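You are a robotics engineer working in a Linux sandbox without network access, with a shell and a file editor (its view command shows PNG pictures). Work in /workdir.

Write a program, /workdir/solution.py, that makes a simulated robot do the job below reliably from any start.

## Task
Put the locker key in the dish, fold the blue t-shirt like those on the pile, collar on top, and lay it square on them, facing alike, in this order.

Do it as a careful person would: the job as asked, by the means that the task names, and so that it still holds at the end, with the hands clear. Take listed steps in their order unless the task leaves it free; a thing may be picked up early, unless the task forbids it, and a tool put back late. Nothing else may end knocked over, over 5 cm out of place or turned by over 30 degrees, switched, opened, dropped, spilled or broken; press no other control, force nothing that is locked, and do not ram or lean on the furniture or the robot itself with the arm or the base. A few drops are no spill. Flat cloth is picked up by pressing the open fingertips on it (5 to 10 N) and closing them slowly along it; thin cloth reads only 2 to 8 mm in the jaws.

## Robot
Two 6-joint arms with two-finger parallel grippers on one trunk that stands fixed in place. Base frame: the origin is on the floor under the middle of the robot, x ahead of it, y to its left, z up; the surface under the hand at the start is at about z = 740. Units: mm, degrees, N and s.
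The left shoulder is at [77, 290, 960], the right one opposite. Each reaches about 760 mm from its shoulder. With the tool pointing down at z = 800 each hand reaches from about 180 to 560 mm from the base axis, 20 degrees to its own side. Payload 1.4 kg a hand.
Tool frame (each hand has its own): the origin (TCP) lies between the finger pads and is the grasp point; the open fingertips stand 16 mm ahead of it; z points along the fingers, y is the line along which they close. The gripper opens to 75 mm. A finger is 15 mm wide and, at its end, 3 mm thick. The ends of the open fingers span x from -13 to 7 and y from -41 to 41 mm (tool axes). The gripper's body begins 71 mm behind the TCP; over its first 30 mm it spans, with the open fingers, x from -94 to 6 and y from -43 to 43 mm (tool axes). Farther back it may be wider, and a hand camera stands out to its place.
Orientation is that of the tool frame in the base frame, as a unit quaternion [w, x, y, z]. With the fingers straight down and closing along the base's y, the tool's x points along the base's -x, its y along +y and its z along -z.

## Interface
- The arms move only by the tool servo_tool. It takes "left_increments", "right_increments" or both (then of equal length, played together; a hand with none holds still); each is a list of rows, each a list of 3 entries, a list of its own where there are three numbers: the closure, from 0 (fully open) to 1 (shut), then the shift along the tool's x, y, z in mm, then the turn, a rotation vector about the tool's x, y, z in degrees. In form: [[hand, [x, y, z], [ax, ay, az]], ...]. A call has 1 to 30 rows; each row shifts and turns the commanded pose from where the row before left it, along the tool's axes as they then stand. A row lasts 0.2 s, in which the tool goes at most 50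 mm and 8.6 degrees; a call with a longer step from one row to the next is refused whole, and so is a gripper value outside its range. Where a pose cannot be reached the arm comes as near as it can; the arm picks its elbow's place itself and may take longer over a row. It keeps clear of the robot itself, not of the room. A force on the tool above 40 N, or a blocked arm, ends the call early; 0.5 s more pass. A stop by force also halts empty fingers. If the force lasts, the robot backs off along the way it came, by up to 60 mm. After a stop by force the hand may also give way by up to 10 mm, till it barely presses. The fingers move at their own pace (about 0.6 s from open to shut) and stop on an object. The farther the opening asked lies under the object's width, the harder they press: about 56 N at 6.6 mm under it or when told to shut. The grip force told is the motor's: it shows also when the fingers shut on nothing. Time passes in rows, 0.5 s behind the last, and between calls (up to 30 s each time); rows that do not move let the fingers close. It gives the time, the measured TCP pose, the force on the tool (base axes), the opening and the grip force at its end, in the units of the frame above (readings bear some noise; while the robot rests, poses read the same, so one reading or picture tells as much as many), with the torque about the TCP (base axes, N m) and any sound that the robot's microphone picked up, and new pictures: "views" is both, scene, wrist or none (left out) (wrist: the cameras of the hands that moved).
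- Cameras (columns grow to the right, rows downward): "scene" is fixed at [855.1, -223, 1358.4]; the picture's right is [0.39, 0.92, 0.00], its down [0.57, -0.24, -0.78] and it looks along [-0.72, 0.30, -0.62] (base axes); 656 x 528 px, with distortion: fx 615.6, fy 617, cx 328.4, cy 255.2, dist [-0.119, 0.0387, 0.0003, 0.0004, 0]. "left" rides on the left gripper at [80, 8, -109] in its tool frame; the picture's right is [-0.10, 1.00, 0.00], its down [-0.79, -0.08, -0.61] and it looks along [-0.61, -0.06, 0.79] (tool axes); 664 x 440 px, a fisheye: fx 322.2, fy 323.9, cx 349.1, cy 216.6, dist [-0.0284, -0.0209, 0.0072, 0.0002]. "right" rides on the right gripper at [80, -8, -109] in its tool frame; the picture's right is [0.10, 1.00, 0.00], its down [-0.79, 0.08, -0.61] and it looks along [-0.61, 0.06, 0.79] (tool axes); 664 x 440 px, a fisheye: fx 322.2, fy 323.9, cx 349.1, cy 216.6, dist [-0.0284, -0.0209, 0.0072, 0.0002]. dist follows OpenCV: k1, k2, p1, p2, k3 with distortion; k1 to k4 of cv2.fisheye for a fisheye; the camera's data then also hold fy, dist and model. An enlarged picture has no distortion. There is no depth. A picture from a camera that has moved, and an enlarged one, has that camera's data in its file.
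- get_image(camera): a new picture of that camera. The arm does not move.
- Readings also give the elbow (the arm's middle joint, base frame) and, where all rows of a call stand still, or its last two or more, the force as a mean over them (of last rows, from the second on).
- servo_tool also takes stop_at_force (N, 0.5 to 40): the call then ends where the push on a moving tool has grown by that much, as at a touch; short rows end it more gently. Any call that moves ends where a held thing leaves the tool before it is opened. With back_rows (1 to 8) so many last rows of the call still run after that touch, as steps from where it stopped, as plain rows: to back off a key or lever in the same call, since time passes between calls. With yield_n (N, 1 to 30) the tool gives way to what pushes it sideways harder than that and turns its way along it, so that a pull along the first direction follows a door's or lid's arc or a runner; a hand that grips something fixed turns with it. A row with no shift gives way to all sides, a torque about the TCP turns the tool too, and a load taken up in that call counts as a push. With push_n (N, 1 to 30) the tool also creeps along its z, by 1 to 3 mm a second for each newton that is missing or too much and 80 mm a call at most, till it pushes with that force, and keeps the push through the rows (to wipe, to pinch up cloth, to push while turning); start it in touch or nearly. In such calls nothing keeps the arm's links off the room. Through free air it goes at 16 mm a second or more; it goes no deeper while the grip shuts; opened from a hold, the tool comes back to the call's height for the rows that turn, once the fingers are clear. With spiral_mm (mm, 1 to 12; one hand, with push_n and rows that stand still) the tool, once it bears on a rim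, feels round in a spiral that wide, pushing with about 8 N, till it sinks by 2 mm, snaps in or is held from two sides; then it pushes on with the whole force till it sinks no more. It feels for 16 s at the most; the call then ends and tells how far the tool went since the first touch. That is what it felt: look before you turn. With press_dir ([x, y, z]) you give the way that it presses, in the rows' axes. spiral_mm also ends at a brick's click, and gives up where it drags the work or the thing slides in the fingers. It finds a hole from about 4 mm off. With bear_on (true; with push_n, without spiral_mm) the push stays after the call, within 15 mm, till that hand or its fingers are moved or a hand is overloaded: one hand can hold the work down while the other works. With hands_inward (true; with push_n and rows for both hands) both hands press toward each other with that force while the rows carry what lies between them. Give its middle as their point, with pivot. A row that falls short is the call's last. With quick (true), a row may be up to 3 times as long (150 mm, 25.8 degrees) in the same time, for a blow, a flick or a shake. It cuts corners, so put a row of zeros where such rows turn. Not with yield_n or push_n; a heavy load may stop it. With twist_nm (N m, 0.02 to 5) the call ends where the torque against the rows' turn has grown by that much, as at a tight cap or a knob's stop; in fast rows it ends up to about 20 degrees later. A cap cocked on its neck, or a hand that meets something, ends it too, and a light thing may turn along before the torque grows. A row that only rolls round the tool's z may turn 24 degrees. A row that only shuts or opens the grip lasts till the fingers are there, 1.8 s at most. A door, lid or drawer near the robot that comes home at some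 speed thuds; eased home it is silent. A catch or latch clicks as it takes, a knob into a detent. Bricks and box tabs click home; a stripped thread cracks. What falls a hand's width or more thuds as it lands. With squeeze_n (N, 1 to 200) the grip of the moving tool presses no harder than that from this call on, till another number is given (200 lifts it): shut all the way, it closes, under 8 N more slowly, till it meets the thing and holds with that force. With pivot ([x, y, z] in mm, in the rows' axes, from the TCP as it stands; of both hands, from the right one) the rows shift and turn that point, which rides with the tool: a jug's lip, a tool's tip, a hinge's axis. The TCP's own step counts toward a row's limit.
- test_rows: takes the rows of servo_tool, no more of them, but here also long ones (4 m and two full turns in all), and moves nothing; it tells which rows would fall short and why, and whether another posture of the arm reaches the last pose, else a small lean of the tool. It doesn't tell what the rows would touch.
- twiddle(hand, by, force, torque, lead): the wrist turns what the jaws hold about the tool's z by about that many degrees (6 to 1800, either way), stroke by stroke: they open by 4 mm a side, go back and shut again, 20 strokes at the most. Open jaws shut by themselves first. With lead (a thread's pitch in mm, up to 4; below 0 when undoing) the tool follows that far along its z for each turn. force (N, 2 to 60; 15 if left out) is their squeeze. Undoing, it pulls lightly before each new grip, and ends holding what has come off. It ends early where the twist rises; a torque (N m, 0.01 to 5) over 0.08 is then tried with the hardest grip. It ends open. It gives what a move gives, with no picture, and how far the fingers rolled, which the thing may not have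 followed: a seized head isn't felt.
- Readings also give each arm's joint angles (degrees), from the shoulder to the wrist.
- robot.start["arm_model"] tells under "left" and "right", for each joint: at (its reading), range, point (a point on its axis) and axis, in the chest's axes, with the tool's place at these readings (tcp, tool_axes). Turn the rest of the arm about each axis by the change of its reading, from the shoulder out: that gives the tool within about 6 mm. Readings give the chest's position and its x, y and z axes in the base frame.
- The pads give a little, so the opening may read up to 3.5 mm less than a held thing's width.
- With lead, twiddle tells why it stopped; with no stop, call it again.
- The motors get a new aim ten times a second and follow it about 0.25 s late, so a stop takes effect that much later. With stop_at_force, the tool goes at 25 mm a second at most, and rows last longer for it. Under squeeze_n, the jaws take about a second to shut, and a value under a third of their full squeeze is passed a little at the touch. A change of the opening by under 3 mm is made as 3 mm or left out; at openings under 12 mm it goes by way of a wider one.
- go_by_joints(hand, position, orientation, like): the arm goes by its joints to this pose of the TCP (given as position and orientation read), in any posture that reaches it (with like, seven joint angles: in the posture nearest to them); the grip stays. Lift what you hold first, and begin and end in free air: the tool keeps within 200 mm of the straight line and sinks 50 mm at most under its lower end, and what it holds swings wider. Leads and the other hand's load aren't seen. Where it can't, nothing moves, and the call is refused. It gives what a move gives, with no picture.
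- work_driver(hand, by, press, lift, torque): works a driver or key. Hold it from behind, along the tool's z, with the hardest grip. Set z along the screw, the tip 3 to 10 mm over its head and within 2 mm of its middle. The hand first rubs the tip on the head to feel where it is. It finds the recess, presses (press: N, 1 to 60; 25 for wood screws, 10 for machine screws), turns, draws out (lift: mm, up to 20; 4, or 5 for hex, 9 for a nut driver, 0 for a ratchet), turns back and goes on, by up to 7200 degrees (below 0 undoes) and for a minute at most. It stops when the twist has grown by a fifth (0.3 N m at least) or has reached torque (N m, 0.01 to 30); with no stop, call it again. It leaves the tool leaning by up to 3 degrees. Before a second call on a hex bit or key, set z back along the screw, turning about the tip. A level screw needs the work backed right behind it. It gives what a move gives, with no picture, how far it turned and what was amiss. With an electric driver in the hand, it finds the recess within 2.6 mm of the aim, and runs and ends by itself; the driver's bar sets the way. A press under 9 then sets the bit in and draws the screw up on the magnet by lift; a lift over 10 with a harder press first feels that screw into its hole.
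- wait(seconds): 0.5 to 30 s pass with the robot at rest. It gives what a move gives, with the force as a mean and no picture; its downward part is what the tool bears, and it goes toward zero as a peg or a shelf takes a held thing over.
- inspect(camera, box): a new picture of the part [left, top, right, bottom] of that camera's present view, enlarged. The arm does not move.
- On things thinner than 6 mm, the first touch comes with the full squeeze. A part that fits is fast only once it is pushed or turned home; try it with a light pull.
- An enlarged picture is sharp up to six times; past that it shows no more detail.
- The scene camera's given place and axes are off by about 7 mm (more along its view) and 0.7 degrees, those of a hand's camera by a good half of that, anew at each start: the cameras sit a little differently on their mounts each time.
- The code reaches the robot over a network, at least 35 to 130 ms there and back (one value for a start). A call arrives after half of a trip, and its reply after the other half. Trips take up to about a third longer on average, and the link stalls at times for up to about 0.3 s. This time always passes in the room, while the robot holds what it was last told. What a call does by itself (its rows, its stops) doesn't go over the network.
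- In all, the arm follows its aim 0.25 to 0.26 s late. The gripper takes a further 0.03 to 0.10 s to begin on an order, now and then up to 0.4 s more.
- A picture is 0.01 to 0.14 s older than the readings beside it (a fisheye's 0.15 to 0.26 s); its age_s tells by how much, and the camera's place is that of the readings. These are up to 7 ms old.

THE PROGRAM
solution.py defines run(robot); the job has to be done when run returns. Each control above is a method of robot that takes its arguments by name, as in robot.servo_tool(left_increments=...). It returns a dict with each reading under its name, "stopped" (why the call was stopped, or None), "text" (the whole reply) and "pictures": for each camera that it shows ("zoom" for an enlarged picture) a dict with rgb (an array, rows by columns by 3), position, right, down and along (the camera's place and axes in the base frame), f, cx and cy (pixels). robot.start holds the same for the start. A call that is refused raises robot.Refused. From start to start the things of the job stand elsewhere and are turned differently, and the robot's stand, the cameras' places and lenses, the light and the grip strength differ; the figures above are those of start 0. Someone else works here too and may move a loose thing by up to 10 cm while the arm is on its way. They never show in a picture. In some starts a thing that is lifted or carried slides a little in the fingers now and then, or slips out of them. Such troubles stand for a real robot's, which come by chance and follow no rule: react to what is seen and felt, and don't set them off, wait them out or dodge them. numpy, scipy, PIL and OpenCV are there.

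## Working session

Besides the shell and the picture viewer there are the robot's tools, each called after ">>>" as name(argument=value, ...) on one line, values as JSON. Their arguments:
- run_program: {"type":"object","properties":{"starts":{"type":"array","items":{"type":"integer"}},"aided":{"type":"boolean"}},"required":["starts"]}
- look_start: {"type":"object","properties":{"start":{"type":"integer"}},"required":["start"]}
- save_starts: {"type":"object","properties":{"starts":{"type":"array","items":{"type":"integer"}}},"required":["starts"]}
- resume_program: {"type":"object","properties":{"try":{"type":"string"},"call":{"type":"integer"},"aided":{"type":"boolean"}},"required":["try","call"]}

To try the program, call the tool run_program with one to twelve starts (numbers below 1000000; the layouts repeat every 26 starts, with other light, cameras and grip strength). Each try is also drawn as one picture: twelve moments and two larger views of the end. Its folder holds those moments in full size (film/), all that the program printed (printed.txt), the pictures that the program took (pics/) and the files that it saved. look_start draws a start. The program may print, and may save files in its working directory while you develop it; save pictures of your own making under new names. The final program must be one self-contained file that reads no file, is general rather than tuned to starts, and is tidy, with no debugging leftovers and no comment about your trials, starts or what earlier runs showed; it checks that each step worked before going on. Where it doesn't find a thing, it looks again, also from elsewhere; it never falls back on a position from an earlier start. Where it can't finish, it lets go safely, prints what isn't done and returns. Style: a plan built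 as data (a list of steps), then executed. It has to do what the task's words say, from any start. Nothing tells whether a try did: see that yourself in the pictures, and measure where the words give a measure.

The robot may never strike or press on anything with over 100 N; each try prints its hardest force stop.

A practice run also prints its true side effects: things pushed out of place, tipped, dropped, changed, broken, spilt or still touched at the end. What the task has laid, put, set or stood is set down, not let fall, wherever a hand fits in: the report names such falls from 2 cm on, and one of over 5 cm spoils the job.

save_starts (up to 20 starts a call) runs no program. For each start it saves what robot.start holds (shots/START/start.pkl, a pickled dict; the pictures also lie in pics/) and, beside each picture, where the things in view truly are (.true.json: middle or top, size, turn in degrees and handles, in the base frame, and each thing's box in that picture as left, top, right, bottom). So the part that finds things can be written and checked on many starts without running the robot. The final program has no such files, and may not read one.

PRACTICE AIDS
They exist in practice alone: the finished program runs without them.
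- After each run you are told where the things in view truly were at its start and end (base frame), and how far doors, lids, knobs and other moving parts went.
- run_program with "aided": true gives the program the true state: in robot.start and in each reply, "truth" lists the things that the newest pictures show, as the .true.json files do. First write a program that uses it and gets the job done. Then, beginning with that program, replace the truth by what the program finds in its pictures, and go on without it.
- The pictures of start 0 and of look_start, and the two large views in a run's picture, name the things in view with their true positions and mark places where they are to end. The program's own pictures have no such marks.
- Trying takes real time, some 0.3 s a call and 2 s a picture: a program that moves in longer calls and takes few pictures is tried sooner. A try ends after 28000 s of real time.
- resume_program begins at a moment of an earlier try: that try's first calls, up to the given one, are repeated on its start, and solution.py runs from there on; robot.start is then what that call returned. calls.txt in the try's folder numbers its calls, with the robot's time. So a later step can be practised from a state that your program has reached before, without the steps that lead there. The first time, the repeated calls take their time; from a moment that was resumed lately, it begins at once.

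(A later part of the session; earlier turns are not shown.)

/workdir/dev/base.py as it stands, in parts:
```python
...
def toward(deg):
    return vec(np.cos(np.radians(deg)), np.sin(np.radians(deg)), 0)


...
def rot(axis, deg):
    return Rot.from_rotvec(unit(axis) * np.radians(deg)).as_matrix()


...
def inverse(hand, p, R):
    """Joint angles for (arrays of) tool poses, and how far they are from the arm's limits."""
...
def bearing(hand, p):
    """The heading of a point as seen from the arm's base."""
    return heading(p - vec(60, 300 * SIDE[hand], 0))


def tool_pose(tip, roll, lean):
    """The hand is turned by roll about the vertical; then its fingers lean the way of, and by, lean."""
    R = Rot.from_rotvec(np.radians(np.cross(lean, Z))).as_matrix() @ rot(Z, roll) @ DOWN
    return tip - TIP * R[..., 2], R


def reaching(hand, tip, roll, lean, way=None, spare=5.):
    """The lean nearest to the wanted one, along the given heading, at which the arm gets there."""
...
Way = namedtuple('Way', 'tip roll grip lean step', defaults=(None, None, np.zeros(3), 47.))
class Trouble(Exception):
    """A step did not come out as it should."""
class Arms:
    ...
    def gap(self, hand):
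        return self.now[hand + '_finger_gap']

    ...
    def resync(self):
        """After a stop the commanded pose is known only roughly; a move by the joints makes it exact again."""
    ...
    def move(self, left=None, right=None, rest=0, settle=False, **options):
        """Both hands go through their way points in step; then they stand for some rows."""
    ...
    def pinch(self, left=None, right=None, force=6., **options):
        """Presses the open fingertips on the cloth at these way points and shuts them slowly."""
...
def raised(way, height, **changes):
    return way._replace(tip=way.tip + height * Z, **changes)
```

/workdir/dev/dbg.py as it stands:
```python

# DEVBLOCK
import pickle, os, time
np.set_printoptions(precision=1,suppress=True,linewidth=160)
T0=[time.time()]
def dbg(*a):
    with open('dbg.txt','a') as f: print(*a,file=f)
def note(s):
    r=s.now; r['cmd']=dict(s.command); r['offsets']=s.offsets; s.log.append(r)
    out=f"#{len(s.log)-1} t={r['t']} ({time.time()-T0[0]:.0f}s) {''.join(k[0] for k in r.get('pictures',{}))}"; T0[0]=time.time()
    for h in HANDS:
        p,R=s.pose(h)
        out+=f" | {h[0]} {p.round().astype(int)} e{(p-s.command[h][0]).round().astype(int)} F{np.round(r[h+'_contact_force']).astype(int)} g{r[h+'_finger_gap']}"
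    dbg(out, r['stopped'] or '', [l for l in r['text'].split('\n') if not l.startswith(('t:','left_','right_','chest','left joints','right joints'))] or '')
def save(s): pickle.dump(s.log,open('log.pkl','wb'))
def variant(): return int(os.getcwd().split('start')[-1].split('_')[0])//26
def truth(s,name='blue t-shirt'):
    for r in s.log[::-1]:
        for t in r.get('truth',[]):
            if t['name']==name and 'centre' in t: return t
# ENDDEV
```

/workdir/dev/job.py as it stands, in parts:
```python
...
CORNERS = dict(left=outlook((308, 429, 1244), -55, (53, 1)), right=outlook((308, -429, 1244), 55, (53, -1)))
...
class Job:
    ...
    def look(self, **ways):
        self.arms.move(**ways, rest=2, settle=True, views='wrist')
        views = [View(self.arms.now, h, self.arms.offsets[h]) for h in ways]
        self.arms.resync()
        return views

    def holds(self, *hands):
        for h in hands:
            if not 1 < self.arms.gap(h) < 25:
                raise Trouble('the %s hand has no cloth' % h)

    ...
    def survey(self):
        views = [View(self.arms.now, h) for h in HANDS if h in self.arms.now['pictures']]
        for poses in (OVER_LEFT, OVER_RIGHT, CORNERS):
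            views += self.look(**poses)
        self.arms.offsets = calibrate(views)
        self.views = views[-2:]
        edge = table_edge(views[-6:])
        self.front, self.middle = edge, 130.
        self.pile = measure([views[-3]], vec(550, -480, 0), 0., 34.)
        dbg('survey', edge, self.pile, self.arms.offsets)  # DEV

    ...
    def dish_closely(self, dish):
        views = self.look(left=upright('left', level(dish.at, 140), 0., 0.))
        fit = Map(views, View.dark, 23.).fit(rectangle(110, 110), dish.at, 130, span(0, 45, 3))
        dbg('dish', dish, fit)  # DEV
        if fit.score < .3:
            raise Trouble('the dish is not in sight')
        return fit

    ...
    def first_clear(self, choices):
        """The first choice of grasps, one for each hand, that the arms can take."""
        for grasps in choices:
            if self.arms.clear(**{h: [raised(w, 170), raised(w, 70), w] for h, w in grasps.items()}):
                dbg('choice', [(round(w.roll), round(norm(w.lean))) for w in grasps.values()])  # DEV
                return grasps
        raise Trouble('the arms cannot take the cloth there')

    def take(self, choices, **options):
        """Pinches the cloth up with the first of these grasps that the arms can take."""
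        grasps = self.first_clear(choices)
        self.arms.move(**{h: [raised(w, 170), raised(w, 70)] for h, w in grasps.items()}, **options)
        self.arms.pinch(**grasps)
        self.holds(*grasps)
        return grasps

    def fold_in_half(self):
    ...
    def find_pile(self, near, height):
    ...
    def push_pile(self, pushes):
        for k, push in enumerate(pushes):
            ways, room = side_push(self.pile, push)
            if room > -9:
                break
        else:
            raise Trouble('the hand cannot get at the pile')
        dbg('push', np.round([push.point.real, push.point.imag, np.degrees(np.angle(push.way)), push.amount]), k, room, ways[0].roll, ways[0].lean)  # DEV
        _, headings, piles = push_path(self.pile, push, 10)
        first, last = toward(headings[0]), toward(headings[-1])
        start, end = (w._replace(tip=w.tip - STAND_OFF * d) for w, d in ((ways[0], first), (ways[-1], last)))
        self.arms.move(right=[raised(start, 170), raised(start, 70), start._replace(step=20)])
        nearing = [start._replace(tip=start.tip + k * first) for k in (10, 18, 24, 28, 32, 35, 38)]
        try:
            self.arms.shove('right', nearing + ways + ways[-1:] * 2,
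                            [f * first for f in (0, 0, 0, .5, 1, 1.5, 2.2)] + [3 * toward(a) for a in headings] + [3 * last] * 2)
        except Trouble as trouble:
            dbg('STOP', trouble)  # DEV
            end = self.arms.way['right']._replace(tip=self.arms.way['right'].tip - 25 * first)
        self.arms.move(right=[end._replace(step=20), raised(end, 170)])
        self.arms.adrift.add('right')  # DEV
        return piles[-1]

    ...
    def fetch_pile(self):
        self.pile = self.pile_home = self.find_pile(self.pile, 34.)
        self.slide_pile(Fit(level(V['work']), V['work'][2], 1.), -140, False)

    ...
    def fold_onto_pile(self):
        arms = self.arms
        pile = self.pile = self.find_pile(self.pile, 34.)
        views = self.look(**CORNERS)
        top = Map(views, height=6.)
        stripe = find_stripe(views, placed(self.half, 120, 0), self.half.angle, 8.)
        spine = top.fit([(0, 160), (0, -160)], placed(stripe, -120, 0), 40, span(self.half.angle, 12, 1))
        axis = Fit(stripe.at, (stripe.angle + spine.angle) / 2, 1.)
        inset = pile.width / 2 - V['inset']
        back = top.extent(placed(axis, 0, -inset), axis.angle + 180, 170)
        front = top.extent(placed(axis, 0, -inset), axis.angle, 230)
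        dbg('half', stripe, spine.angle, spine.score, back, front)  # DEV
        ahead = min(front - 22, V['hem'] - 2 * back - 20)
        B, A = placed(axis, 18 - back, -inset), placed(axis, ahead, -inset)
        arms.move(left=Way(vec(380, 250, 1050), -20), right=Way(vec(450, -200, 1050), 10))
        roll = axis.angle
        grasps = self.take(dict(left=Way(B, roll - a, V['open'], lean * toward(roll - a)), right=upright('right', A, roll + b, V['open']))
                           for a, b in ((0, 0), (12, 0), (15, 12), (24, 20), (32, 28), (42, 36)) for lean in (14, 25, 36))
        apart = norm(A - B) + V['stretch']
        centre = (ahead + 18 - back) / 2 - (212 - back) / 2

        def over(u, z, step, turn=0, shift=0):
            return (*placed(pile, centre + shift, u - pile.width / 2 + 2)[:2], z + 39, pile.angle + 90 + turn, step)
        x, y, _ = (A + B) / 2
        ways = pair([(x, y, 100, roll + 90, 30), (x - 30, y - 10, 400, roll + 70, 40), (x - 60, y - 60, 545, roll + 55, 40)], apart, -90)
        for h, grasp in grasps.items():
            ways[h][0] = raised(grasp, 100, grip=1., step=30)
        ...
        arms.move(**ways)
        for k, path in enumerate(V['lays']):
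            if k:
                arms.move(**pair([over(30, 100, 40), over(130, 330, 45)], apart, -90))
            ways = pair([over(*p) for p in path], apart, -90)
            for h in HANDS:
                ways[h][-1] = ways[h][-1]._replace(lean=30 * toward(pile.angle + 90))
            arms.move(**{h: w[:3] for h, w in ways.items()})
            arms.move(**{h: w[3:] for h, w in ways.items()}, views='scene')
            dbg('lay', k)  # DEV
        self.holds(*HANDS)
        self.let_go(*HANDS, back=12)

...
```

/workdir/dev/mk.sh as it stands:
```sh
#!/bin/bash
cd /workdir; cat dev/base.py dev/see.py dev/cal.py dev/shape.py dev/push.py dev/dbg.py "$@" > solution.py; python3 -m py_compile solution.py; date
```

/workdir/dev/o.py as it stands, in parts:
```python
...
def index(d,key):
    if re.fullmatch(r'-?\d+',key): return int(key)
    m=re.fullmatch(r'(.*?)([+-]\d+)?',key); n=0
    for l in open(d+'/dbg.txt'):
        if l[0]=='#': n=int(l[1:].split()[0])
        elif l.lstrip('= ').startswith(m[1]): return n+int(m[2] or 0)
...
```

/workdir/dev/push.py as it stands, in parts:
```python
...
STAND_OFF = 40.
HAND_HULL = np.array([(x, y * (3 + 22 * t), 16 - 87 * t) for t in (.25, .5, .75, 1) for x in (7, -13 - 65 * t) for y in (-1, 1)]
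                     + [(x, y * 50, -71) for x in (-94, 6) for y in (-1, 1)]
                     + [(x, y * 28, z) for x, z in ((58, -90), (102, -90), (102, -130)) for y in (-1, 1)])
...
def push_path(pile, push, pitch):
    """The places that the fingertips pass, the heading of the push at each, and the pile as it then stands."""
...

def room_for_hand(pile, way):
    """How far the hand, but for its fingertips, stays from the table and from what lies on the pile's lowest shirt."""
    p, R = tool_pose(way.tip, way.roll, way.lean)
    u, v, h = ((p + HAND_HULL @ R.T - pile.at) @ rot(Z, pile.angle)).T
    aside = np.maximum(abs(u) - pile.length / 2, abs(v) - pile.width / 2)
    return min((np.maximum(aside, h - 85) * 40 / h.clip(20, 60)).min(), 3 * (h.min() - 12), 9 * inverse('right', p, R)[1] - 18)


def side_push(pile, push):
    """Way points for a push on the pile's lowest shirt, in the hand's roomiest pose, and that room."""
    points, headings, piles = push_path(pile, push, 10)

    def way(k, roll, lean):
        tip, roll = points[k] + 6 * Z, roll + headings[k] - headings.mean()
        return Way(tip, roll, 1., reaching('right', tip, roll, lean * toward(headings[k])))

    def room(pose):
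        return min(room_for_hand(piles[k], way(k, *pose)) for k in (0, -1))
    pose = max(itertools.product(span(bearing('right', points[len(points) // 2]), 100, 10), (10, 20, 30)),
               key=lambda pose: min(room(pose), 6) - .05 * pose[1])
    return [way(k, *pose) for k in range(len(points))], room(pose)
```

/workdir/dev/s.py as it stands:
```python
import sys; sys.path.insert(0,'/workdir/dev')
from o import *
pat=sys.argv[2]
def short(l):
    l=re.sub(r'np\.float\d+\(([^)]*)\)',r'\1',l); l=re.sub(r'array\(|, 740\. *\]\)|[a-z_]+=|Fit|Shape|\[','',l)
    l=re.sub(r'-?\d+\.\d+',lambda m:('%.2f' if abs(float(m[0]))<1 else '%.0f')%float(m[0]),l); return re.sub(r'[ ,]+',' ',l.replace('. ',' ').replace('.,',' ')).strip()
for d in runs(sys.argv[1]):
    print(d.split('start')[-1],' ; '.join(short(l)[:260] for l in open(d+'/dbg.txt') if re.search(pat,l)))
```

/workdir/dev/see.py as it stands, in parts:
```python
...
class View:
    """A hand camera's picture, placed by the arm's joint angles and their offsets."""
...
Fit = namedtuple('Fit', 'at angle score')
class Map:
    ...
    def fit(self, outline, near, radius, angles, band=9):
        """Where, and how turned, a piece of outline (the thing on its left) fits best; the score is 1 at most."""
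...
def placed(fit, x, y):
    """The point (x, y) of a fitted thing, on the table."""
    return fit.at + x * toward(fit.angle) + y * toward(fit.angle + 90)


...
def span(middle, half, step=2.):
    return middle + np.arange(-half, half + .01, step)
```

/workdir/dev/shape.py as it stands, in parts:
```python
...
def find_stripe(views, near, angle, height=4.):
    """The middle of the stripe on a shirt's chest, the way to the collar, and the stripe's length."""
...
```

```bash
cd /workdir; cp dev/job.py dev/job_021.py; cp dev/push.py dev/push_021.py; python3 - <<'E'
import re
s=open('dev/job.py').read()
def rep(a,b,n=1):
    global s
    assert s.count(a)>=1,a
    s=s.replace(a,b)
rep("self.front, self.middle = edge, 130.","self.front, self.middle = edge, 140.")
rep('''    def take(self, choices, **options):
        """Pinches the cloth up with the first of these grasps that the arms can take."""
        grasps = self.first_clear(choices)
        self.arms.move(**{h: [raised(w, 170), raised(w, 70)] for h, w in grasps.items()}, **options)
        self.arms.pinch(**grasps)
        self.holds(*grasps)
        return grasps
''','''    def take(self, choices, force=6., least=1.):
        """Pinches the cloth up with the first of these grasps that the arms can take."""
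        grasps = self.first_clear(choices)
        self.arms.move(**{h: [raised(w, 170), raised(w, 70)] for h, w in grasps.items()})
        self.arms.pinch(**grasps, force=force)
        dbg('gaps', [self.arms.gap(h) for h in grasps])  # DEV
        for more in (1.5, 3):
            missed = {h: w for h, w in grasps.items() if self.arms.gap(h) < least}
            if missed:
                self.arms.move(**{h: [raised(w, 4, grip=1.), raised(w, 6), raised(w, 6), raised(w, 35)] for h, w in missed.items()})
                self.arms.pinch(**missed, force=force + more)
                dbg('gaps again', [self.arms.gap(h) for h in grasps])  # DEV
        self.holds(*grasps)
        return grasps
''')
rep('''        pile = self.pile = self.find_pile(self.pile, 34.)
        views = self.look(**CORNERS)
''','''        pile = self.pile = self.find_pile(self.pile, 34.)
        mark = find_stripe([View(arms.now2, 'right', arms.offsets['right'])], pile.at, pile.angle, 39.)
        dbg('mark', mark, (mark.at - pile.at) @ rot(Z, pile.angle), mark.angle - pile.angle)  # DEV
        pile = pile._replace(at=placed(mark, 42, 0), angle=mark.angle)
        dbg('pile', pile[:2], Fit(pile.at, pile.angle, 1))  # DEV
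        views = self.look(**CORNERS)
''')
rep('''        self.arms.resync()
''','''        self.arms.now2 = self.arms.now
        self.arms.resync()
''')
rep("ahead = min(front - 22, V['hem'] - 2 * back - 20)","ahead = min(168, front - 22, V['hem'] - 2 * back - 28)")
rep("for lean in (14, 25, 36))\n        apart","for lean in (14, 25, 36)), V['force'], V['least'])\n        apart")
rep("grasps = self.take(dict(left=Way(B","grasps = self.take((dict(left=Way(B")
rep("arms.move(**{h: w[3:] for h, w in ways.items()}, views='scene')","arms.move(**{h: w[3:] for h, w in ways.items()}, views='both')")
rep("V['work'][2], 1.), -140, False)","V['work'][2], 1.), -120, False)")
rep("if fit.score < .3:\n            raise Trouble('the pile","if fit.score < .15:\n            raise Trouble('the pile")
rep("            if room > -9:\n","            if room > -4:\n")
rep('''        nearing = [start._replace(tip=start.tip + k * first) for k in (10, 18, 24, 28, 32, 35, 38)]
''','''        nearing = [start._replace(tip=start.tip + k * first) for k in (10, 19, 26, 31, 36)]
''')
rep("[f * first for f in (0, 0, 0, .5, 1, 1.5, 2.2)] + [3 * toward(a) for a in headings] + [3 * last] * 2)","[f * first for f in (0, 0, 1, 2, 3)] + [4 * toward(a) for a in headings] + [4 * last] * 2)")
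rep("        self.arms.adrift.add('right')  # DEV\n","")
open('dev/job.py','w').write(s)

s=open('dev/push.py').read()
a=s.index('def room_for_hand'); s=s[:a]+'''def room_for_hand(pile, way):
    """How far the hand stays from a shirt that lies on the pile while the fingertips touch the pile."""
    p, R = tool_pose(way.tip, way.roll, way.lean)
    u, v, h = ((p + HAND_HULL @ R.T - pile.at) @ rot(Z, pile.angle)).T
    aside = np.maximum(abs(u) - pile.length / 2, abs(v) - pile.width / 2)
    room = np.maximum(aside - aside[:4].min(), h - 85)[4:] * 30 / h[4:].clip(30, 50)
    return min(room.min(), 2 * (h[4:].min() - 20), 9 * inverse('right', p, R)[1] - 18)


def side_push(pile, push):
    """Way points for a push on the side of the pile, in the hand's roomiest pose, and that room."""
    points, headings, piles = push_path(pile, push, 10)

    def way(k, roll, lean):
        ahead, roll = toward(headings[k]), roll + headings[k] - headings.mean()
        inward = max(0, -ahead @ toward(bearing('right', points[k])))
        tip = points[k] + (V['tipz'] + 6 * inward) * Z - 6 * ahead
        return Way(tip, roll, 1., reaching('right', tip, roll, lean * ahead))

    def room(pose):
        return min(room_for_hand(piles[k], way(k, *pose)) for k in (0, -1))
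    pose = max(itertools.product(span(bearing('right', points[len(points) // 2]), 100, 10), (8, 14, 20)),
               key=lambda pose: min(room(pose), 8) - .3 * pose[1])
    return [way(k, *pose) for k in range(len(points))], room(pose)
'''
s=s.replace("for t in (.25, .5, .75, 1) for x in","for t in (0, .3, .5, .75, 1) for x in")
open('dev/push.py','w').write(s)
E
cat > dev/e9.py <<'E'
V={}
def run(robot):
    v=variant()%12
    spread=[(560,690,47),(620,650,47),(665,595,45),(680,560,40),(270,200,35),(268,25,35)]
    H3=[(370,385,47),(100,100,47),(0,14,25)]
    def hang(t=0,s=0): return [(20,520,45,t,s),(20,521,45,t,s),(20,522,45,t,s),(40,490,40,t,s)]
    P=hang(-6,20)+[(160,355,35,-12,20),(318,275,35,-12,20),(290,255,35,-10,15),(110,175,30,-4,5),(0,14,30)]
    Q=hang(-6,20)+[(170,360,35,-10,20),(320,268,35,-10,20),(320,245,35,-10,20),(235,200,35,-7,14),(95,118,30,-2,5),(0,14,30)]
    V.update(rho=20,roll=120,apart=460,spread=spread,quick=False,spine=130,halves=[H3],hem=448,phi=-5,pull=10,
             work=(490,-350,-62),inset=8,open=[.4,.25][v//2%2],force=[6,8][v//4%2],least=1.,stretch=6,lays=[[P,Q,Q],[Q,P,P]][v%2],tipz=[16,19][v%2])
    j=Job(robot)
    try:
        for step in (j.survey,j.key_into_dish,j.make_room,j.spread,j.fetch_pile,j.fold_in_half,j.fold_onto_pile,j.check,j.pile_back,j.dish_back,j.check):
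            dbg('==',step.__name__); step()
    except Trouble as e: dbg('TROUBLE',e); print(e)
    finally: save(j.arms)
E
dev/mk.sh dev/job.py dev/e9.py; python3 dev/fake.py 0 "0,240,(550,-450,0)" "27,190,(620,-580,15)" "55,290,(460,-370,-10)" "81,340,(620,-400,-10)" "107,240,(480,-570,10)" 2>&1 | cut -c1-150
```

```text
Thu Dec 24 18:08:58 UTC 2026
== 0 240 (550, -450, 0) 256.2
== fetch_pile push [-122.    0.   90.  166.]
== fetch_pile push [ 108.    0. -120.  119.]
== pile_back push [-172.  -98.    0.  100.] 0 2.455729529312891 53.19644391479209 [  9.2 -17.7   0. ]
== pile_back push [-128.  132.  -90.   45.] 0 4.108981693441744 61.80359885406041 [ -5.6 -12.8   0. ]
== 27 190 (620, -580, 15) 295.8
== fetch_pile push [-122.    0.  120.  230.]
== fetch_pile push [-122.    0.  120.   86.]
== fetch_pile push [ 108.    0. -120.   62.]
== pile_back push [-172.  -98.    0.  130.] 0 1.9008590804212164 30.428739372785415 [  9.  -17.8   0. ]
== pile_back push [-64. 132. -90. 130.] 0 1.374606170802886 64.95725731182235 [ 0.2 -7.7  0. ]
== pile_back push [  0. 132. -70.  35.] 0 0.6283798184055415 87.41061631933158 [ 5.2 -6.1  0. ]
== 55 290 (460, -370, -10) 264.4
== fetch_pile push [108.   0. -90.  86.]
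== fetch_pile push [-122.    0.  105.  119.]
== fetch_pile push [-122.    0.   75.   23.]
== pile_back push [-128.  132.  -90.   77.] 0 -3.4877699403719644 36.4037563838169 [ 6.5 -0.2  0. ]
== pile_back push [  64. -132.   70.   35.] 0 6.221306294331087 -116.32600721084204 [13.7 14.6  0. ]
== 81 340 (620, -400, -10) 255.0
== fetch_pile push [-122.    0.  105.   86.]
== fetch_pile push [ 108.    0. -120.  166.]
== pile_back push [-172.  -98.    0.  130.] 0 1.9325888843447527 37.650670893565724 [  9.7 -17.5   0. ]
== pile_back push [ -64. -132.   70.   45.] 0 2.072113867400242 -105.10403733256672 [4.1 6.9 0. ]
== 107 240 (480, -570, 10) 299.0
== fetch_pile push [-122.    0.  105.  166.]
== fetch_pile push [-122.    0.  120.  119.]
== fetch_pile push [-122.    0.   75.   32.]
== pile_back push [-172.  -49.  -20.  100.] 0 1.968018560139206 54.437945204275614 [  2.9 -19.8   0. ]
== pile_back push [   0.  132. -110.  130.] 0 1.2340263842112986 71.35388881332763 [ 4.8 -6.2  0. ]
== pile_back push [-64. 132. -90.  27.] 0 5.186509889881569 74.64656986893156 [  1.2 -20.    0. ]
```

>>> run_program(starts=[1,28,57,84,114,142,170,199,227,254,281,309], aided=true)

```text
start 1: the program ran to its end; ended at 311 s after 88 calls; force stops 0; side effects: none; picture: runs/022_start1/film.png
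truly, at the start (base frame, mm): locker key middle [396.0, -120.0, 748.0], turned 91.0 degrees; dish top [476.0, 432.0, 744.0], turned -119.0 degrees; blue t-shirt middle [567.0, 16.0, 755.0], its own corners (two of the hem, then the upper outer ends) [[748.0, 304.0, 742.0], [387.0, 276.0, 742.0], [472.0, 12.0, 741.0], [661.0, 31.0, 741.0]], the middle of its top edge [553.0, -71.0, 772.0], 39% lying open; folded blue t-shirt middle [557.0, -435.0, 769.0], turned -92.0 degrees; dish middle [476.0, 432.0, 752.0], turned -119.0 degrees; folded blue t-shirt middle [574.0, -445.0, 749.0], turned -94.0 degrees
truly, at the end (base frame, mm): locker key middle [467.0, 433.0, 752.0], turned 167.0 degrees; dish top [471.0, 436.0, 744.0], turned -120.0 degrees; blue t-shirt middle [487.0, -419.0, 794.0], its own corners (two of the hem, then the upper outer ends) [[465.0, -519.0, 781.0], [385.0, -399.0, 789.0], [586.0, -355.0, 784.0], [594.0, -508.0, 783.0]], the middle of its top edge [719.0, -444.0, 781.0], 29% lying open

start 28: the program ran to its end; ended at 327 s after 94 calls; force stops 0; side effects: none; picture: runs/022_start28/film.png
truly, at the start (base frame, mm): locker key middle [317.0, -45.0, 748.0], turned 85.0 degrees; dish top [401.0, 455.0, 744.0], turned -107.0 degrees; blue t-shirt middle [467.0, 66.0, 755.0], its own corners (two of the hem, then the upper outer ends) [[648.0, 354.0, 742.0], [287.0, 326.0, 742.0], [372.0, 62.0, 741.0], [561.0, 81.0, 741.0]], the middle of its top edge [453.0, -21.0, 772.0], 39% lying open; dish middle [401.0, 455.0, 752.0], turned -107.0 degrees
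truly, at the end (base frame, mm): locker key middle [398.0, 474.0, 752.0], turned 163.0 degrees; dish top [399.0, 465.0, 744.0], turned -109.0 degrees; blue t-shirt middle [446.0, -353.0, 791.0], its own corners (two of the hem, then the upper outer ends) [[586.0, -316.0, 781.0], [562.0, -357.0, 781.0], [502.0, -273.0, 789.0], [495.0, -399.0, 780.0]], the middle of its top edge [628.0, -364.0, 781.0], 28% lying open

start 57: the program ran to its end; ended at 301 s after 87 calls; force stops 0; side effects: none; picture: runs/022_start57/film.png
truly, at the start (base frame, mm): locker key middle [374.0, -308.0, 748.0], turned 45.0 degrees; dish top [470.0, 252.0, 744.0], turned -90.0 degrees; blue t-shirt middle [517.0, -84.0, 755.0], its own corners (two of the hem, then the upper outer ends) [[698.0, 204.0, 742.0], [337.0, 176.0, 742.0], [422.0, -88.0, 741.0], [611.0, -69.0, 741.0]], the middle of its top edge [503.0, -171.0, 772.0], 39% lying open; dish middle [470.0, 252.0, 752.0], turned -90.0 degrees; folded blue t-shirt middle [537.0, -522.0, 769.0], turned -89.0 degrees; folded blue t-shirt middle [555.0, -529.0, 749.0], turned -92.0 degrees
truly, at the end (base frame, mm): locker key middle [469.0, 245.0, 752.0], turned 125.0 degrees; dish top [475.0, 251.0, 744.0], turned -90.0 degrees; blue t-shirt middle [543.0, -546.0, 791.0], its own corners (two of the hem, then the upper outer ends) [[660.0, -513.0, 781.0], [685.0, -573.0, 781.0], [609.0, -480.0, 792.0], [614.0, -586.0, 780.0]], the middle of its top edge [720.0, -509.0, 781.0], 28% lying open

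start 84: the program ran to its end; ended at 155 s after 46 calls; force stops 1, the hardest at 40 N; side effects: crew pile was pushed out of place; crew tee is still touched; picture: runs/022_start84/film.png
truly, at the start (base frame, mm): locker key middle [361.0, -160.0, 748.0], turned 70.0 degrees; dish top [474.0, 393.0, 744.0], turned -54.0 degrees; blue t-shirt middle [517.0, 16.0, 755.0], its own corners (two of the hem, then the upper outer ends) [[698.0, 304.0, 742.0], [337.0, 276.0, 742.0], [422.0, 12.0, 741.0], [611.0, 31.0, 741.0]], the middle of its top edge [503.0, -71.0, 772.0], 39% lying open; dish middle [474.0, 393.0, 752.0], turned -54.0 degrees; folded blue t-shirt middle [624.0, -412.0, 769.0], turned -84.0 degrees; folded blue t-shirt middle [640.0, -413.0, 749.0], turned -87.0 degrees
truly, at the end (base frame, mm): locker key middle [479.0, 480.0, 752.0], turned 149.0 degrees; dish top [479.0, 482.0, 744.0], turned -54.0 degrees; blue t-shirt middle [519.0, 139.0, 959.0], its own corners (two of the hem, then the upper outer ends) [[404.0, 368.0, 799.0], [371.0, -105.0, 832.0], [590.0, -122.0, 890.0], [588.0, 408.0, 896.0]], the middle of its top edge [636.0, 138.0, 809.0], 37% lying open; dish middle [479.0, 482.0, 752.0], turned -54.0 degrees; folded blue t-shirt middle [489.0, -344.0, 769.0], turned -158.0 degrees
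the arm stopped: stopped in row 12 (left hand): the force on the tool passed its limit at 40 N (the readings are from after the stop); the commanded pose is now the measured one

start 114: the program ran to its end; ended at 351 s after 102 calls; force stops 0; side effects: none; picture: runs/022_start114/film.png
truly, at the start (base frame, mm): locker key middle [404.0, -329.0, 748.0], turned 101.0 degrees; dish top [443.0, 231.0, 744.0], turned -91.0 degrees; blue t-shirt middle [517.0, -134.0, 755.0], its own corners (two of the hem, then the upper outer ends) [[698.0, 154.0, 742.0], [337.0, 126.0, 742.0], [422.0, -138.0, 741.0], [611.0, -119.0, 741.0]], the middle of its top edge [503.0, -221.0, 772.0], 39% lying open; dish middle [443.0, 231.0, 752.0], turned -91.0 degrees; folded blue t-shirt middle [556.0, -585.0, 769.0], turned -98.0 degrees; folded blue t-shirt middle [570.0, -596.0, 749.0], turned -101.0 degrees
truly, at the end (base frame, mm): locker key middle [446.0, 227.0, 752.0], turned -145.0 degrees; dish top [445.0, 234.0, 744.0], turned -91.0 degrees; blue t-shirt middle [547.0, -578.0, 794.0], its own corners (two of the hem, then the upper outer ends) [[650.0, -600.0, 781.0], [658.0, -594.0, 791.0], [621.0, -520.0, 792.0], [595.0, -634.0, 780.0]], the middle of its top edge [740.0, -587.0, 781.0], 28% lying open

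start 142: the program ran to its end; ended at 311 s after 89 calls; force stops 0; side effects: none; picture: runs/022_start142/film.png
truly, at the start (base frame, mm): locker key middle [392.0, -179.0, 748.0], turned 34.0 degrees; dish top [454.0, 433.0, 744.0], turned -121.0 degrees; blue t-shirt middle [517.0, 16.0, 755.0], its own corners (two of the hem, then the upper outer ends) [[698.0, 304.0, 742.0], [337.0, 276.0, 742.0], [422.0, 12.0, 741.0], [611.0, 31.0, 741.0]], the middle of its top edge [503.0, -71.0, 772.0], 39% lying open; folded blue t-shirt middle [514.0, -426.0, 769.0], turned -82.0 degrees; dish middle [454.0, 433.0, 752.0], turned -121.0 degrees; folded blue t-shirt middle [530.0, -423.0, 749.0], turned -84.0 degrees
truly, at the end (base frame, mm): locker key middle [458.0, 453.0, 752.0], turned 152.0 degrees; dish top [455.0, 448.0, 744.0], turned -123.0 degrees; blue t-shirt middle [499.0, -428.0, 797.0], its own corners (two of the hem, then the upper outer ends) [[599.0, -438.0, 791.0], [586.0, -345.0, 787.0], [536.0, -347.0, 792.0], [575.0, -482.0, 780.0]], the middle of its top edge [675.0, -402.0, 781.0], 25% lying open

start 170: the program ran to its end; ended at 332 s after 94 calls; force stops 0; side effects: none; picture: runs/022_start170/film.png
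truly, at the start (base frame, mm): locker key middle [284.0, -292.0, 748.0], turned 101.0 degrees; dish top [279.0, 343.0, 744.0], turned -88.0 degrees; blue t-shirt middle [417.0, -84.0, 755.0], its own corners (two of the hem, then the upper outer ends) [[598.0, 204.0, 742.0], [237.0, 176.0, 742.0], [322.0, -88.0, 741.0], [511.0, -69.0, 741.0]], the middle of its top edge [403.0, -171.0, 772.0], 39% lying open; dish middle [279.0, 343.0, 752.0], turned -88.0 degrees
truly, at the end (base frame, mm): locker key middle [283.0, 346.0, 752.0], turned -123.0 degrees; dish top [280.0, 345.0, 744.0], turned -87.0 degrees; blue t-shirt middle [485.0, -542.0, 791.0], its own corners (two of the hem, then the upper outer ends) [[642.0, -542.0, 781.0], [611.0, -581.0, 781.0], [549.0, -483.0, 790.0], [518.0, -606.0, 783.0]], the middle of its top edge [664.0, -582.0, 781.0], 28% lying open

start 199: the program ran to its end; ended at 26 s after 7 calls; force stops 0; side effects: crew key is still touched; picture: runs/022_start199/film.png
truly, at the start (base frame, mm): locker key middle [405.0, -176.0, 748.0], turned 88.0 degrees; dish top [511.0, 437.0, 744.0], turned -70.0 degrees; blue t-shirt middle [517.0, 16.0, 755.0], its own corners (two of the hem, then the upper outer ends) [[698.0, 304.0, 742.0], [337.0, 276.0, 742.0], [422.0, 12.0, 741.0], [611.0, 31.0, 741.0]], the middle of its top edge [503.0, -71.0, 772.0], 39% lying open; dish middle [511.0, 437.0, 752.0], turned -70.0 degrees
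truly, at the end (base frame, mm): locker key middle [409.0, -190.0, 748.0], turned 90.0 degrees; dish top [511.0, 437.0, 744.0], turned -70.0 degrees; blue t-shirt middle [517.0, 16.0, 755.0], its own corners (two of the hem, then the upper outer ends) [[698.0, 304.0, 742.0], [337.0, 276.0, 742.0], [422.0, 12.0, 741.0], [611.0, 31.0, 741.0]], the middle of its top edge [503.0, -71.0, 772.0], 39% lying open; folded blue t-shirt middle [590.0, -420.0, 769.0], turned -92.0 degrees; folded blue t-shirt middle [607.0, -430.0, 749.0], turned -94.0 degrees
the key is not in the fingers

start 227: the program ran to its end; ended at 328 s after 95 calls; force stops 0; side effects: none; picture: runs/022_start227/film.png
truly, at the start (base frame, mm): locker key middle [304.0, -68.0, 748.0], turned 62.0 degrees; dish top [342.0, 449.0, 744.0], turned -121.0 degrees; blue t-shirt middle [467.0, 66.0, 755.0], its own corners (two of the hem, then the upper outer ends) [[648.0, 354.0, 742.0], [287.0, 326.0, 742.0], [372.0, 62.0, 741.0], [561.0, 81.0, 741.0]], the middle of its top edge [453.0, -21.0, 772.0], 39% lying open; dish middle [342.0, 449.0, 752.0], turned -121.0 degrees
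truly, at the end (base frame, mm): locker key middle [330.0, 442.0, 752.0], turned 165.0 degrees; dish top [334.0, 447.0, 744.0], turned -121.0 degrees; blue t-shirt middle [408.0, -401.0, 794.0], its own corners (two of the hem, then the upper outer ends) [[387.0, -495.0, 781.0], [278.0, -410.0, 742.0], [518.0, -337.0, 785.0], [516.0, -503.0, 781.0]], the middle of its top edge [630.0, -418.0, 781.0], 27% lying open

start 254: the program ran to its end; ended at 290 s after 82 calls; force stops 0; side effects: crew pile was pushed out of place; picture: runs/022_start254/film.png
truly, at the start (base frame, mm): locker key middle [343.0, -171.0, 748.0], turned 64.0 degrees; dish top [427.0, 377.0, 744.0], turned -120.0 degrees; blue t-shirt middle [517.0, 16.0, 755.0], its own corners (two of the hem, then the upper outer ends) [[698.0, 304.0, 742.0], [337.0, 276.0, 742.0], [422.0, 12.0, 741.0], [611.0, 31.0, 741.0]], the middle of its top edge [503.0, -71.0, 772.0], 39% lying open; dish middle [427.0, 377.0, 752.0], turned -120.0 degrees
truly, at the end (base frame, mm): locker key middle [424.0, 380.0, 752.0], turned 147.0 degrees; dish top [424.0, 381.0, 744.0], turned -119.0 degrees; blue t-shirt middle [467.0, -432.0, 798.0], its own corners (two of the hem, then the upper outer ends) [[415.0, -536.0, 781.0], [329.0, -379.0, 777.0], [590.0, -389.0, 784.0], [538.0, -524.0, 783.0]], the middle of its top edge [696.0, -449.0, 781.0], 29% lying open

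start 281: the program ran to its end; ended at 68 s after 23 calls; force stops 0; side effects: crew tee is still touched; picture: runs/022_start281/film.png
truly, at the start (base frame, mm): locker key middle [289.0, -116.0, 748.0], turned 91.0 degrees; dish top [354.0, 405.0, 744.0], turned -62.0 degrees; blue t-shirt middle [417.0, 16.0, 755.0], its own corners (two of the hem, then the upper outer ends) [[598.0, 304.0, 742.0], [237.0, 276.0, 742.0], [322.0, 12.0, 741.0], [511.0, 31.0, 741.0]], the middle of its top edge [403.0, -71.0, 772.0], 39% lying open; dish middle [354.0, 405.0, 752.0], turned -62.0 degrees
truly, at the end (base frame, mm): locker key middle [349.0, 480.0, 752.0], turned 173.0 degrees; dish top [353.0, 485.0, 744.0], turned -64.0 degrees; blue t-shirt middle [414.0, -61.0, 758.0], its own corners (two of the hem, then the upper outer ends) [[383.0, 280.0, 742.0], [254.0, -133.0, 779.0], [327.0, -98.0, 747.0], [490.0, 23.0, 741.0]], the middle of its top edge [433.0, -117.0, 776.0], 30% lying open; dish middle [353.0, 485.0, 752.0], turned -64.0 degrees; folded blue t-shirt middle [410.0, -438.0, 769.0], turned -88.0 degrees; folded blue t-shirt middle [427.0, -443.0, 749.0], turned -90.0 degrees
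the left hand has no cloth

start 309: the program ran to its end; ended at 409 s after 113 calls; force stops 0; side effects: none; picture: runs/022_start309/film.png
truly, at the start (base frame, mm): locker key middle [374.0, -274.0, 748.0], turned 87.0 degrees; dish top [371.0, 250.0, 744.0], turned -88.0 degrees; blue t-shirt middle [517.0, -84.0, 755.0], its own corners (two of the hem, then the upper outer ends) [[698.0, 204.0, 742.0], [337.0, 176.0, 742.0], [422.0, -88.0, 741.0], [611.0, -69.0, 741.0]], the middle of its top edge [503.0, -171.0, 772.0], 39% lying open; dish middle [371.0, 250.0, 752.0], turned -88.0 degrees
truly, at the end (base frame, mm): locker key middle [372.0, 480.0, 752.0], turned 131.0 degrees; dish top [372.0, 478.0, 744.0], turned -91.0 degrees; blue t-shirt middle [567.0, -627.0, 790.0], its own corners (two of the hem, then the upper outer ends) [[718.0, -567.0, 781.0], [707.0, -670.0, 781.0], [598.0, -562.0, 789.0], [639.0, -666.0, 780.0]], the middle of its top edge [742.0, -624.0, 781.0], 27% lying open
the pile does not come where it should
```

```bash
cd /workdir; python3 dev/s.py 022 '^(half |gaps|mark|TROUB|UNREA|laid)'; python3 dev/tr.py 022 l; python3 dev/o.py 022 4 440 250,750,-600,-100 laid:r; cp view/s.png view/a.png
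```

```text
1 gaps 3 3] ; mark ( 465 -302 740 ]) -58 164) -49 0.30 0 ] -0.08 ; half (457 133 -3 170) -6 0.86 139 194 ; gaps 4 4] ; laid ( 478 -336 740 ]) -59 363 264 -12 12 -17) ; laid ( 519 -422 740 ]) -5 375 268 -0.55 33 -24)
28 gaps 4 4] ; mark ( 465 -295 740 ]) -60 163) -46 -0.20 0 ] 0.18 ; half (451 128 -3 172) -7 0.90 140 203 ; gaps 4 8] ; laid ( 486 -337 740 ]) -61 327 275 -1 4 -18) ; laid ( 463 -355 740 ]) 4 349 270 10 14 -21)
57 gaps 3 3] ; mark ( 478 -300 740 ]) -57 165) -50 -0.60 0 ] -0.38 ; half (450 117 -3 170) -5 0.89 138 187 ; gaps 6 6] ; laid ( 504 -346 740 ]) -59 339 278 -0.29 7 -6) ; laid ( 546 -544 740 ]) 8 361 276 0.97 5 -13)
84 gaps 4 4] ; TROUBLE the arm stopped: stopped in row 12 (left hand): the force on the tool passed its limit at 40 N (the readings are from after the stop); the commanded pose is now the measured one
114 gaps 4 3] ; mark ( 454 -295 740 ]) -65 165) -51 -2 0 ] -0.95 ; half (446 124 -2 173) -5 0.90 135 192 ; gaps 8 4] ; laid ( 474 -343 740 ]) -66 337 275 -4 2 -6) ; laid ( 550 -583 740 ]) -3 370 273 0.42 9 -20)
142 gaps 3 6] ; mark ( 475 -311 740 ]) -63 164) -41 10 0 ] -1 ; half (439 129 -3 171) -5 0.88 117 196 ; gaps 6 4] ; laid ( 489 -350 740 ]) -63 310 271 -1 13 6) ; laid ( 510 -423 740 ]) 12 343 269 2 23 -28)
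170 gaps 3 3] ; mark ( 467 -309 740 ]) -62 163) -45 4 0 ] -1 ; half (458 127 -4 174) -7 0.82 137 208 ; gaps 5 7] ; laid ( 483 -348 740 ]) -65 320 282 -0.88 4 -6) ; laid ( 477 -540 740 ]) -12 348 269 4 15 -14)
199 TROUBLE the key is not in the fingers
227 gaps 4 4] ; mark ( 460 -304 740 ]) -67 162) -40 3 0 ] -0.38 ; half (450 128 -3 168) -5 0.89 124 191 ; gaps 3 7] ; laid ( 461 -328 740 ]) -70 351 270 -14 22 -24) ; laid ( 452 -399 740 ]) -4 373 278 7 29 -35)
254 gaps 3 4] ; mark ( 458 -302 740 ]) -66 168) -50 -3 0 ] -0.64 ; half (448 119 -4 167) -6 0.88 138 183 ; gaps 4 3] ; laid ( 473 -339 740 ]) -70 367 273 -14 13 -25) ; laid ( 524 -443 740 ]) -10 384 277 2 25 -22)
281 TROUBLE the left hand has no cloth
309 gaps 5 3] ; mark ( 459 -308 740 ]) -58 163) -53 8 0 ] 2 ; half (450 127 -7 169) -6 0.88 125 194 ; gaps 5 5] ; laid ( 473 -355 740 ]) -59 322 278 -1 3 -6) ; TROUBLE the pile does not come where it should
1 lay 0 -203,115 -157,-126 159,-138 168,121 | neck 171,-3,41 | top 71
1 lay 1 -201,126 -159,-119 178,-120 176,131 | neck 183,3,41 | top 65
1 lay 2 -207,120 -159,-119 171,-127 175,128 | neck 185,3,41 | top 65
28 lay 0 -154,123 -172,-118 180,-136 165,118 | neck 184,-32,41 | top 52
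28 lay 1 -158,126 -171,-118 166,-151 163,124 | neck 177,-34,41 | top 49
28 lay 2 -156,125 -170,-119 158,-147 166,124 | neck 167,-32,41 | top 48
57 lay 0 -168,119 -169,-121 165,-127 163,117 | neck 172,-3,41 | top 44
57 lay 1 -170,131 -169,-114 174,-107 166,120 | neck 172,5,41 | top 46
57 lay 2 -170,128 -167,-120 160,-126 166,123 | neck 172,-1,41 | top 46
114 lay 0 -170,115 -178,-131 156,-128 152,127 | neck 166,-2,41 | top 46
114 lay 1 -170,120 -178,-129 155,-126 155,126 | neck 166,1,41 | top 49
114 lay 2 -170,115 -178,-128 162,-119 153,132 | neck 171,-1,41 | top 54
142 lay 0 -132,134 -165,-107 150,-112 153,132 | neck 162,-7,44 | top 55
142 lay 1 -134,134 -162,-111 154,-111 159,130 | neck 165,-6,44 | top 56
142 lay 2 -138,134 -160,-107 150,-112 162,121 | neck 162,-4,41 | top 50
170 lay 0 -159,147 -174,-109 155,-131 164,126 | neck 168,2,41 | top 44
170 lay 1 -154,143 -177,-107 161,-124 164,134 | neck 174,3,41 | top 41
170 lay 2 -155,144 -175,-107 161,-116 164,136 | neck 173,6,41 | top 40
227 lay 0 -168,116 -169,-129 137,-120 163,102 | neck 152,-7,44 | top 53
227 lay 1 -163,128 -168,-129 137,-121 170,92 | neck 155,-8,44 | top 47
227 lay 2 -227,89 -169,-129 149,-107 137,125 | neck 152,2,41 | top 84
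254 lay 0 -223,93 -178,-122 153,-145 175,70 | neck 169,-4,41 | top 94
254 lay 1 -218,98 -169,-128 151,-149 179,74 | neck 165,-4,41 | top 89
254 lay 2 -214,99 -168,-129 154,-137 156,99 | neck 169,-5,41 | top 88
309 lay 0 -152,120 -162,-120 161,-130 164,127 | neck 168,-37,41 | top 47
309 lay 1 -150,123 -156,-130 160,-134 171,114 | neck 169,-41,41 | top 48
309 lay 2 -150,120 -163,-122 159,-133 167,121 | neck 170,-41,41 | top 46
missing /workdir/runs/022_start84 laid:r
missing /workdir/runs/022_start199 laid:r
missing /workdir/runs/022_start281 laid:r
```

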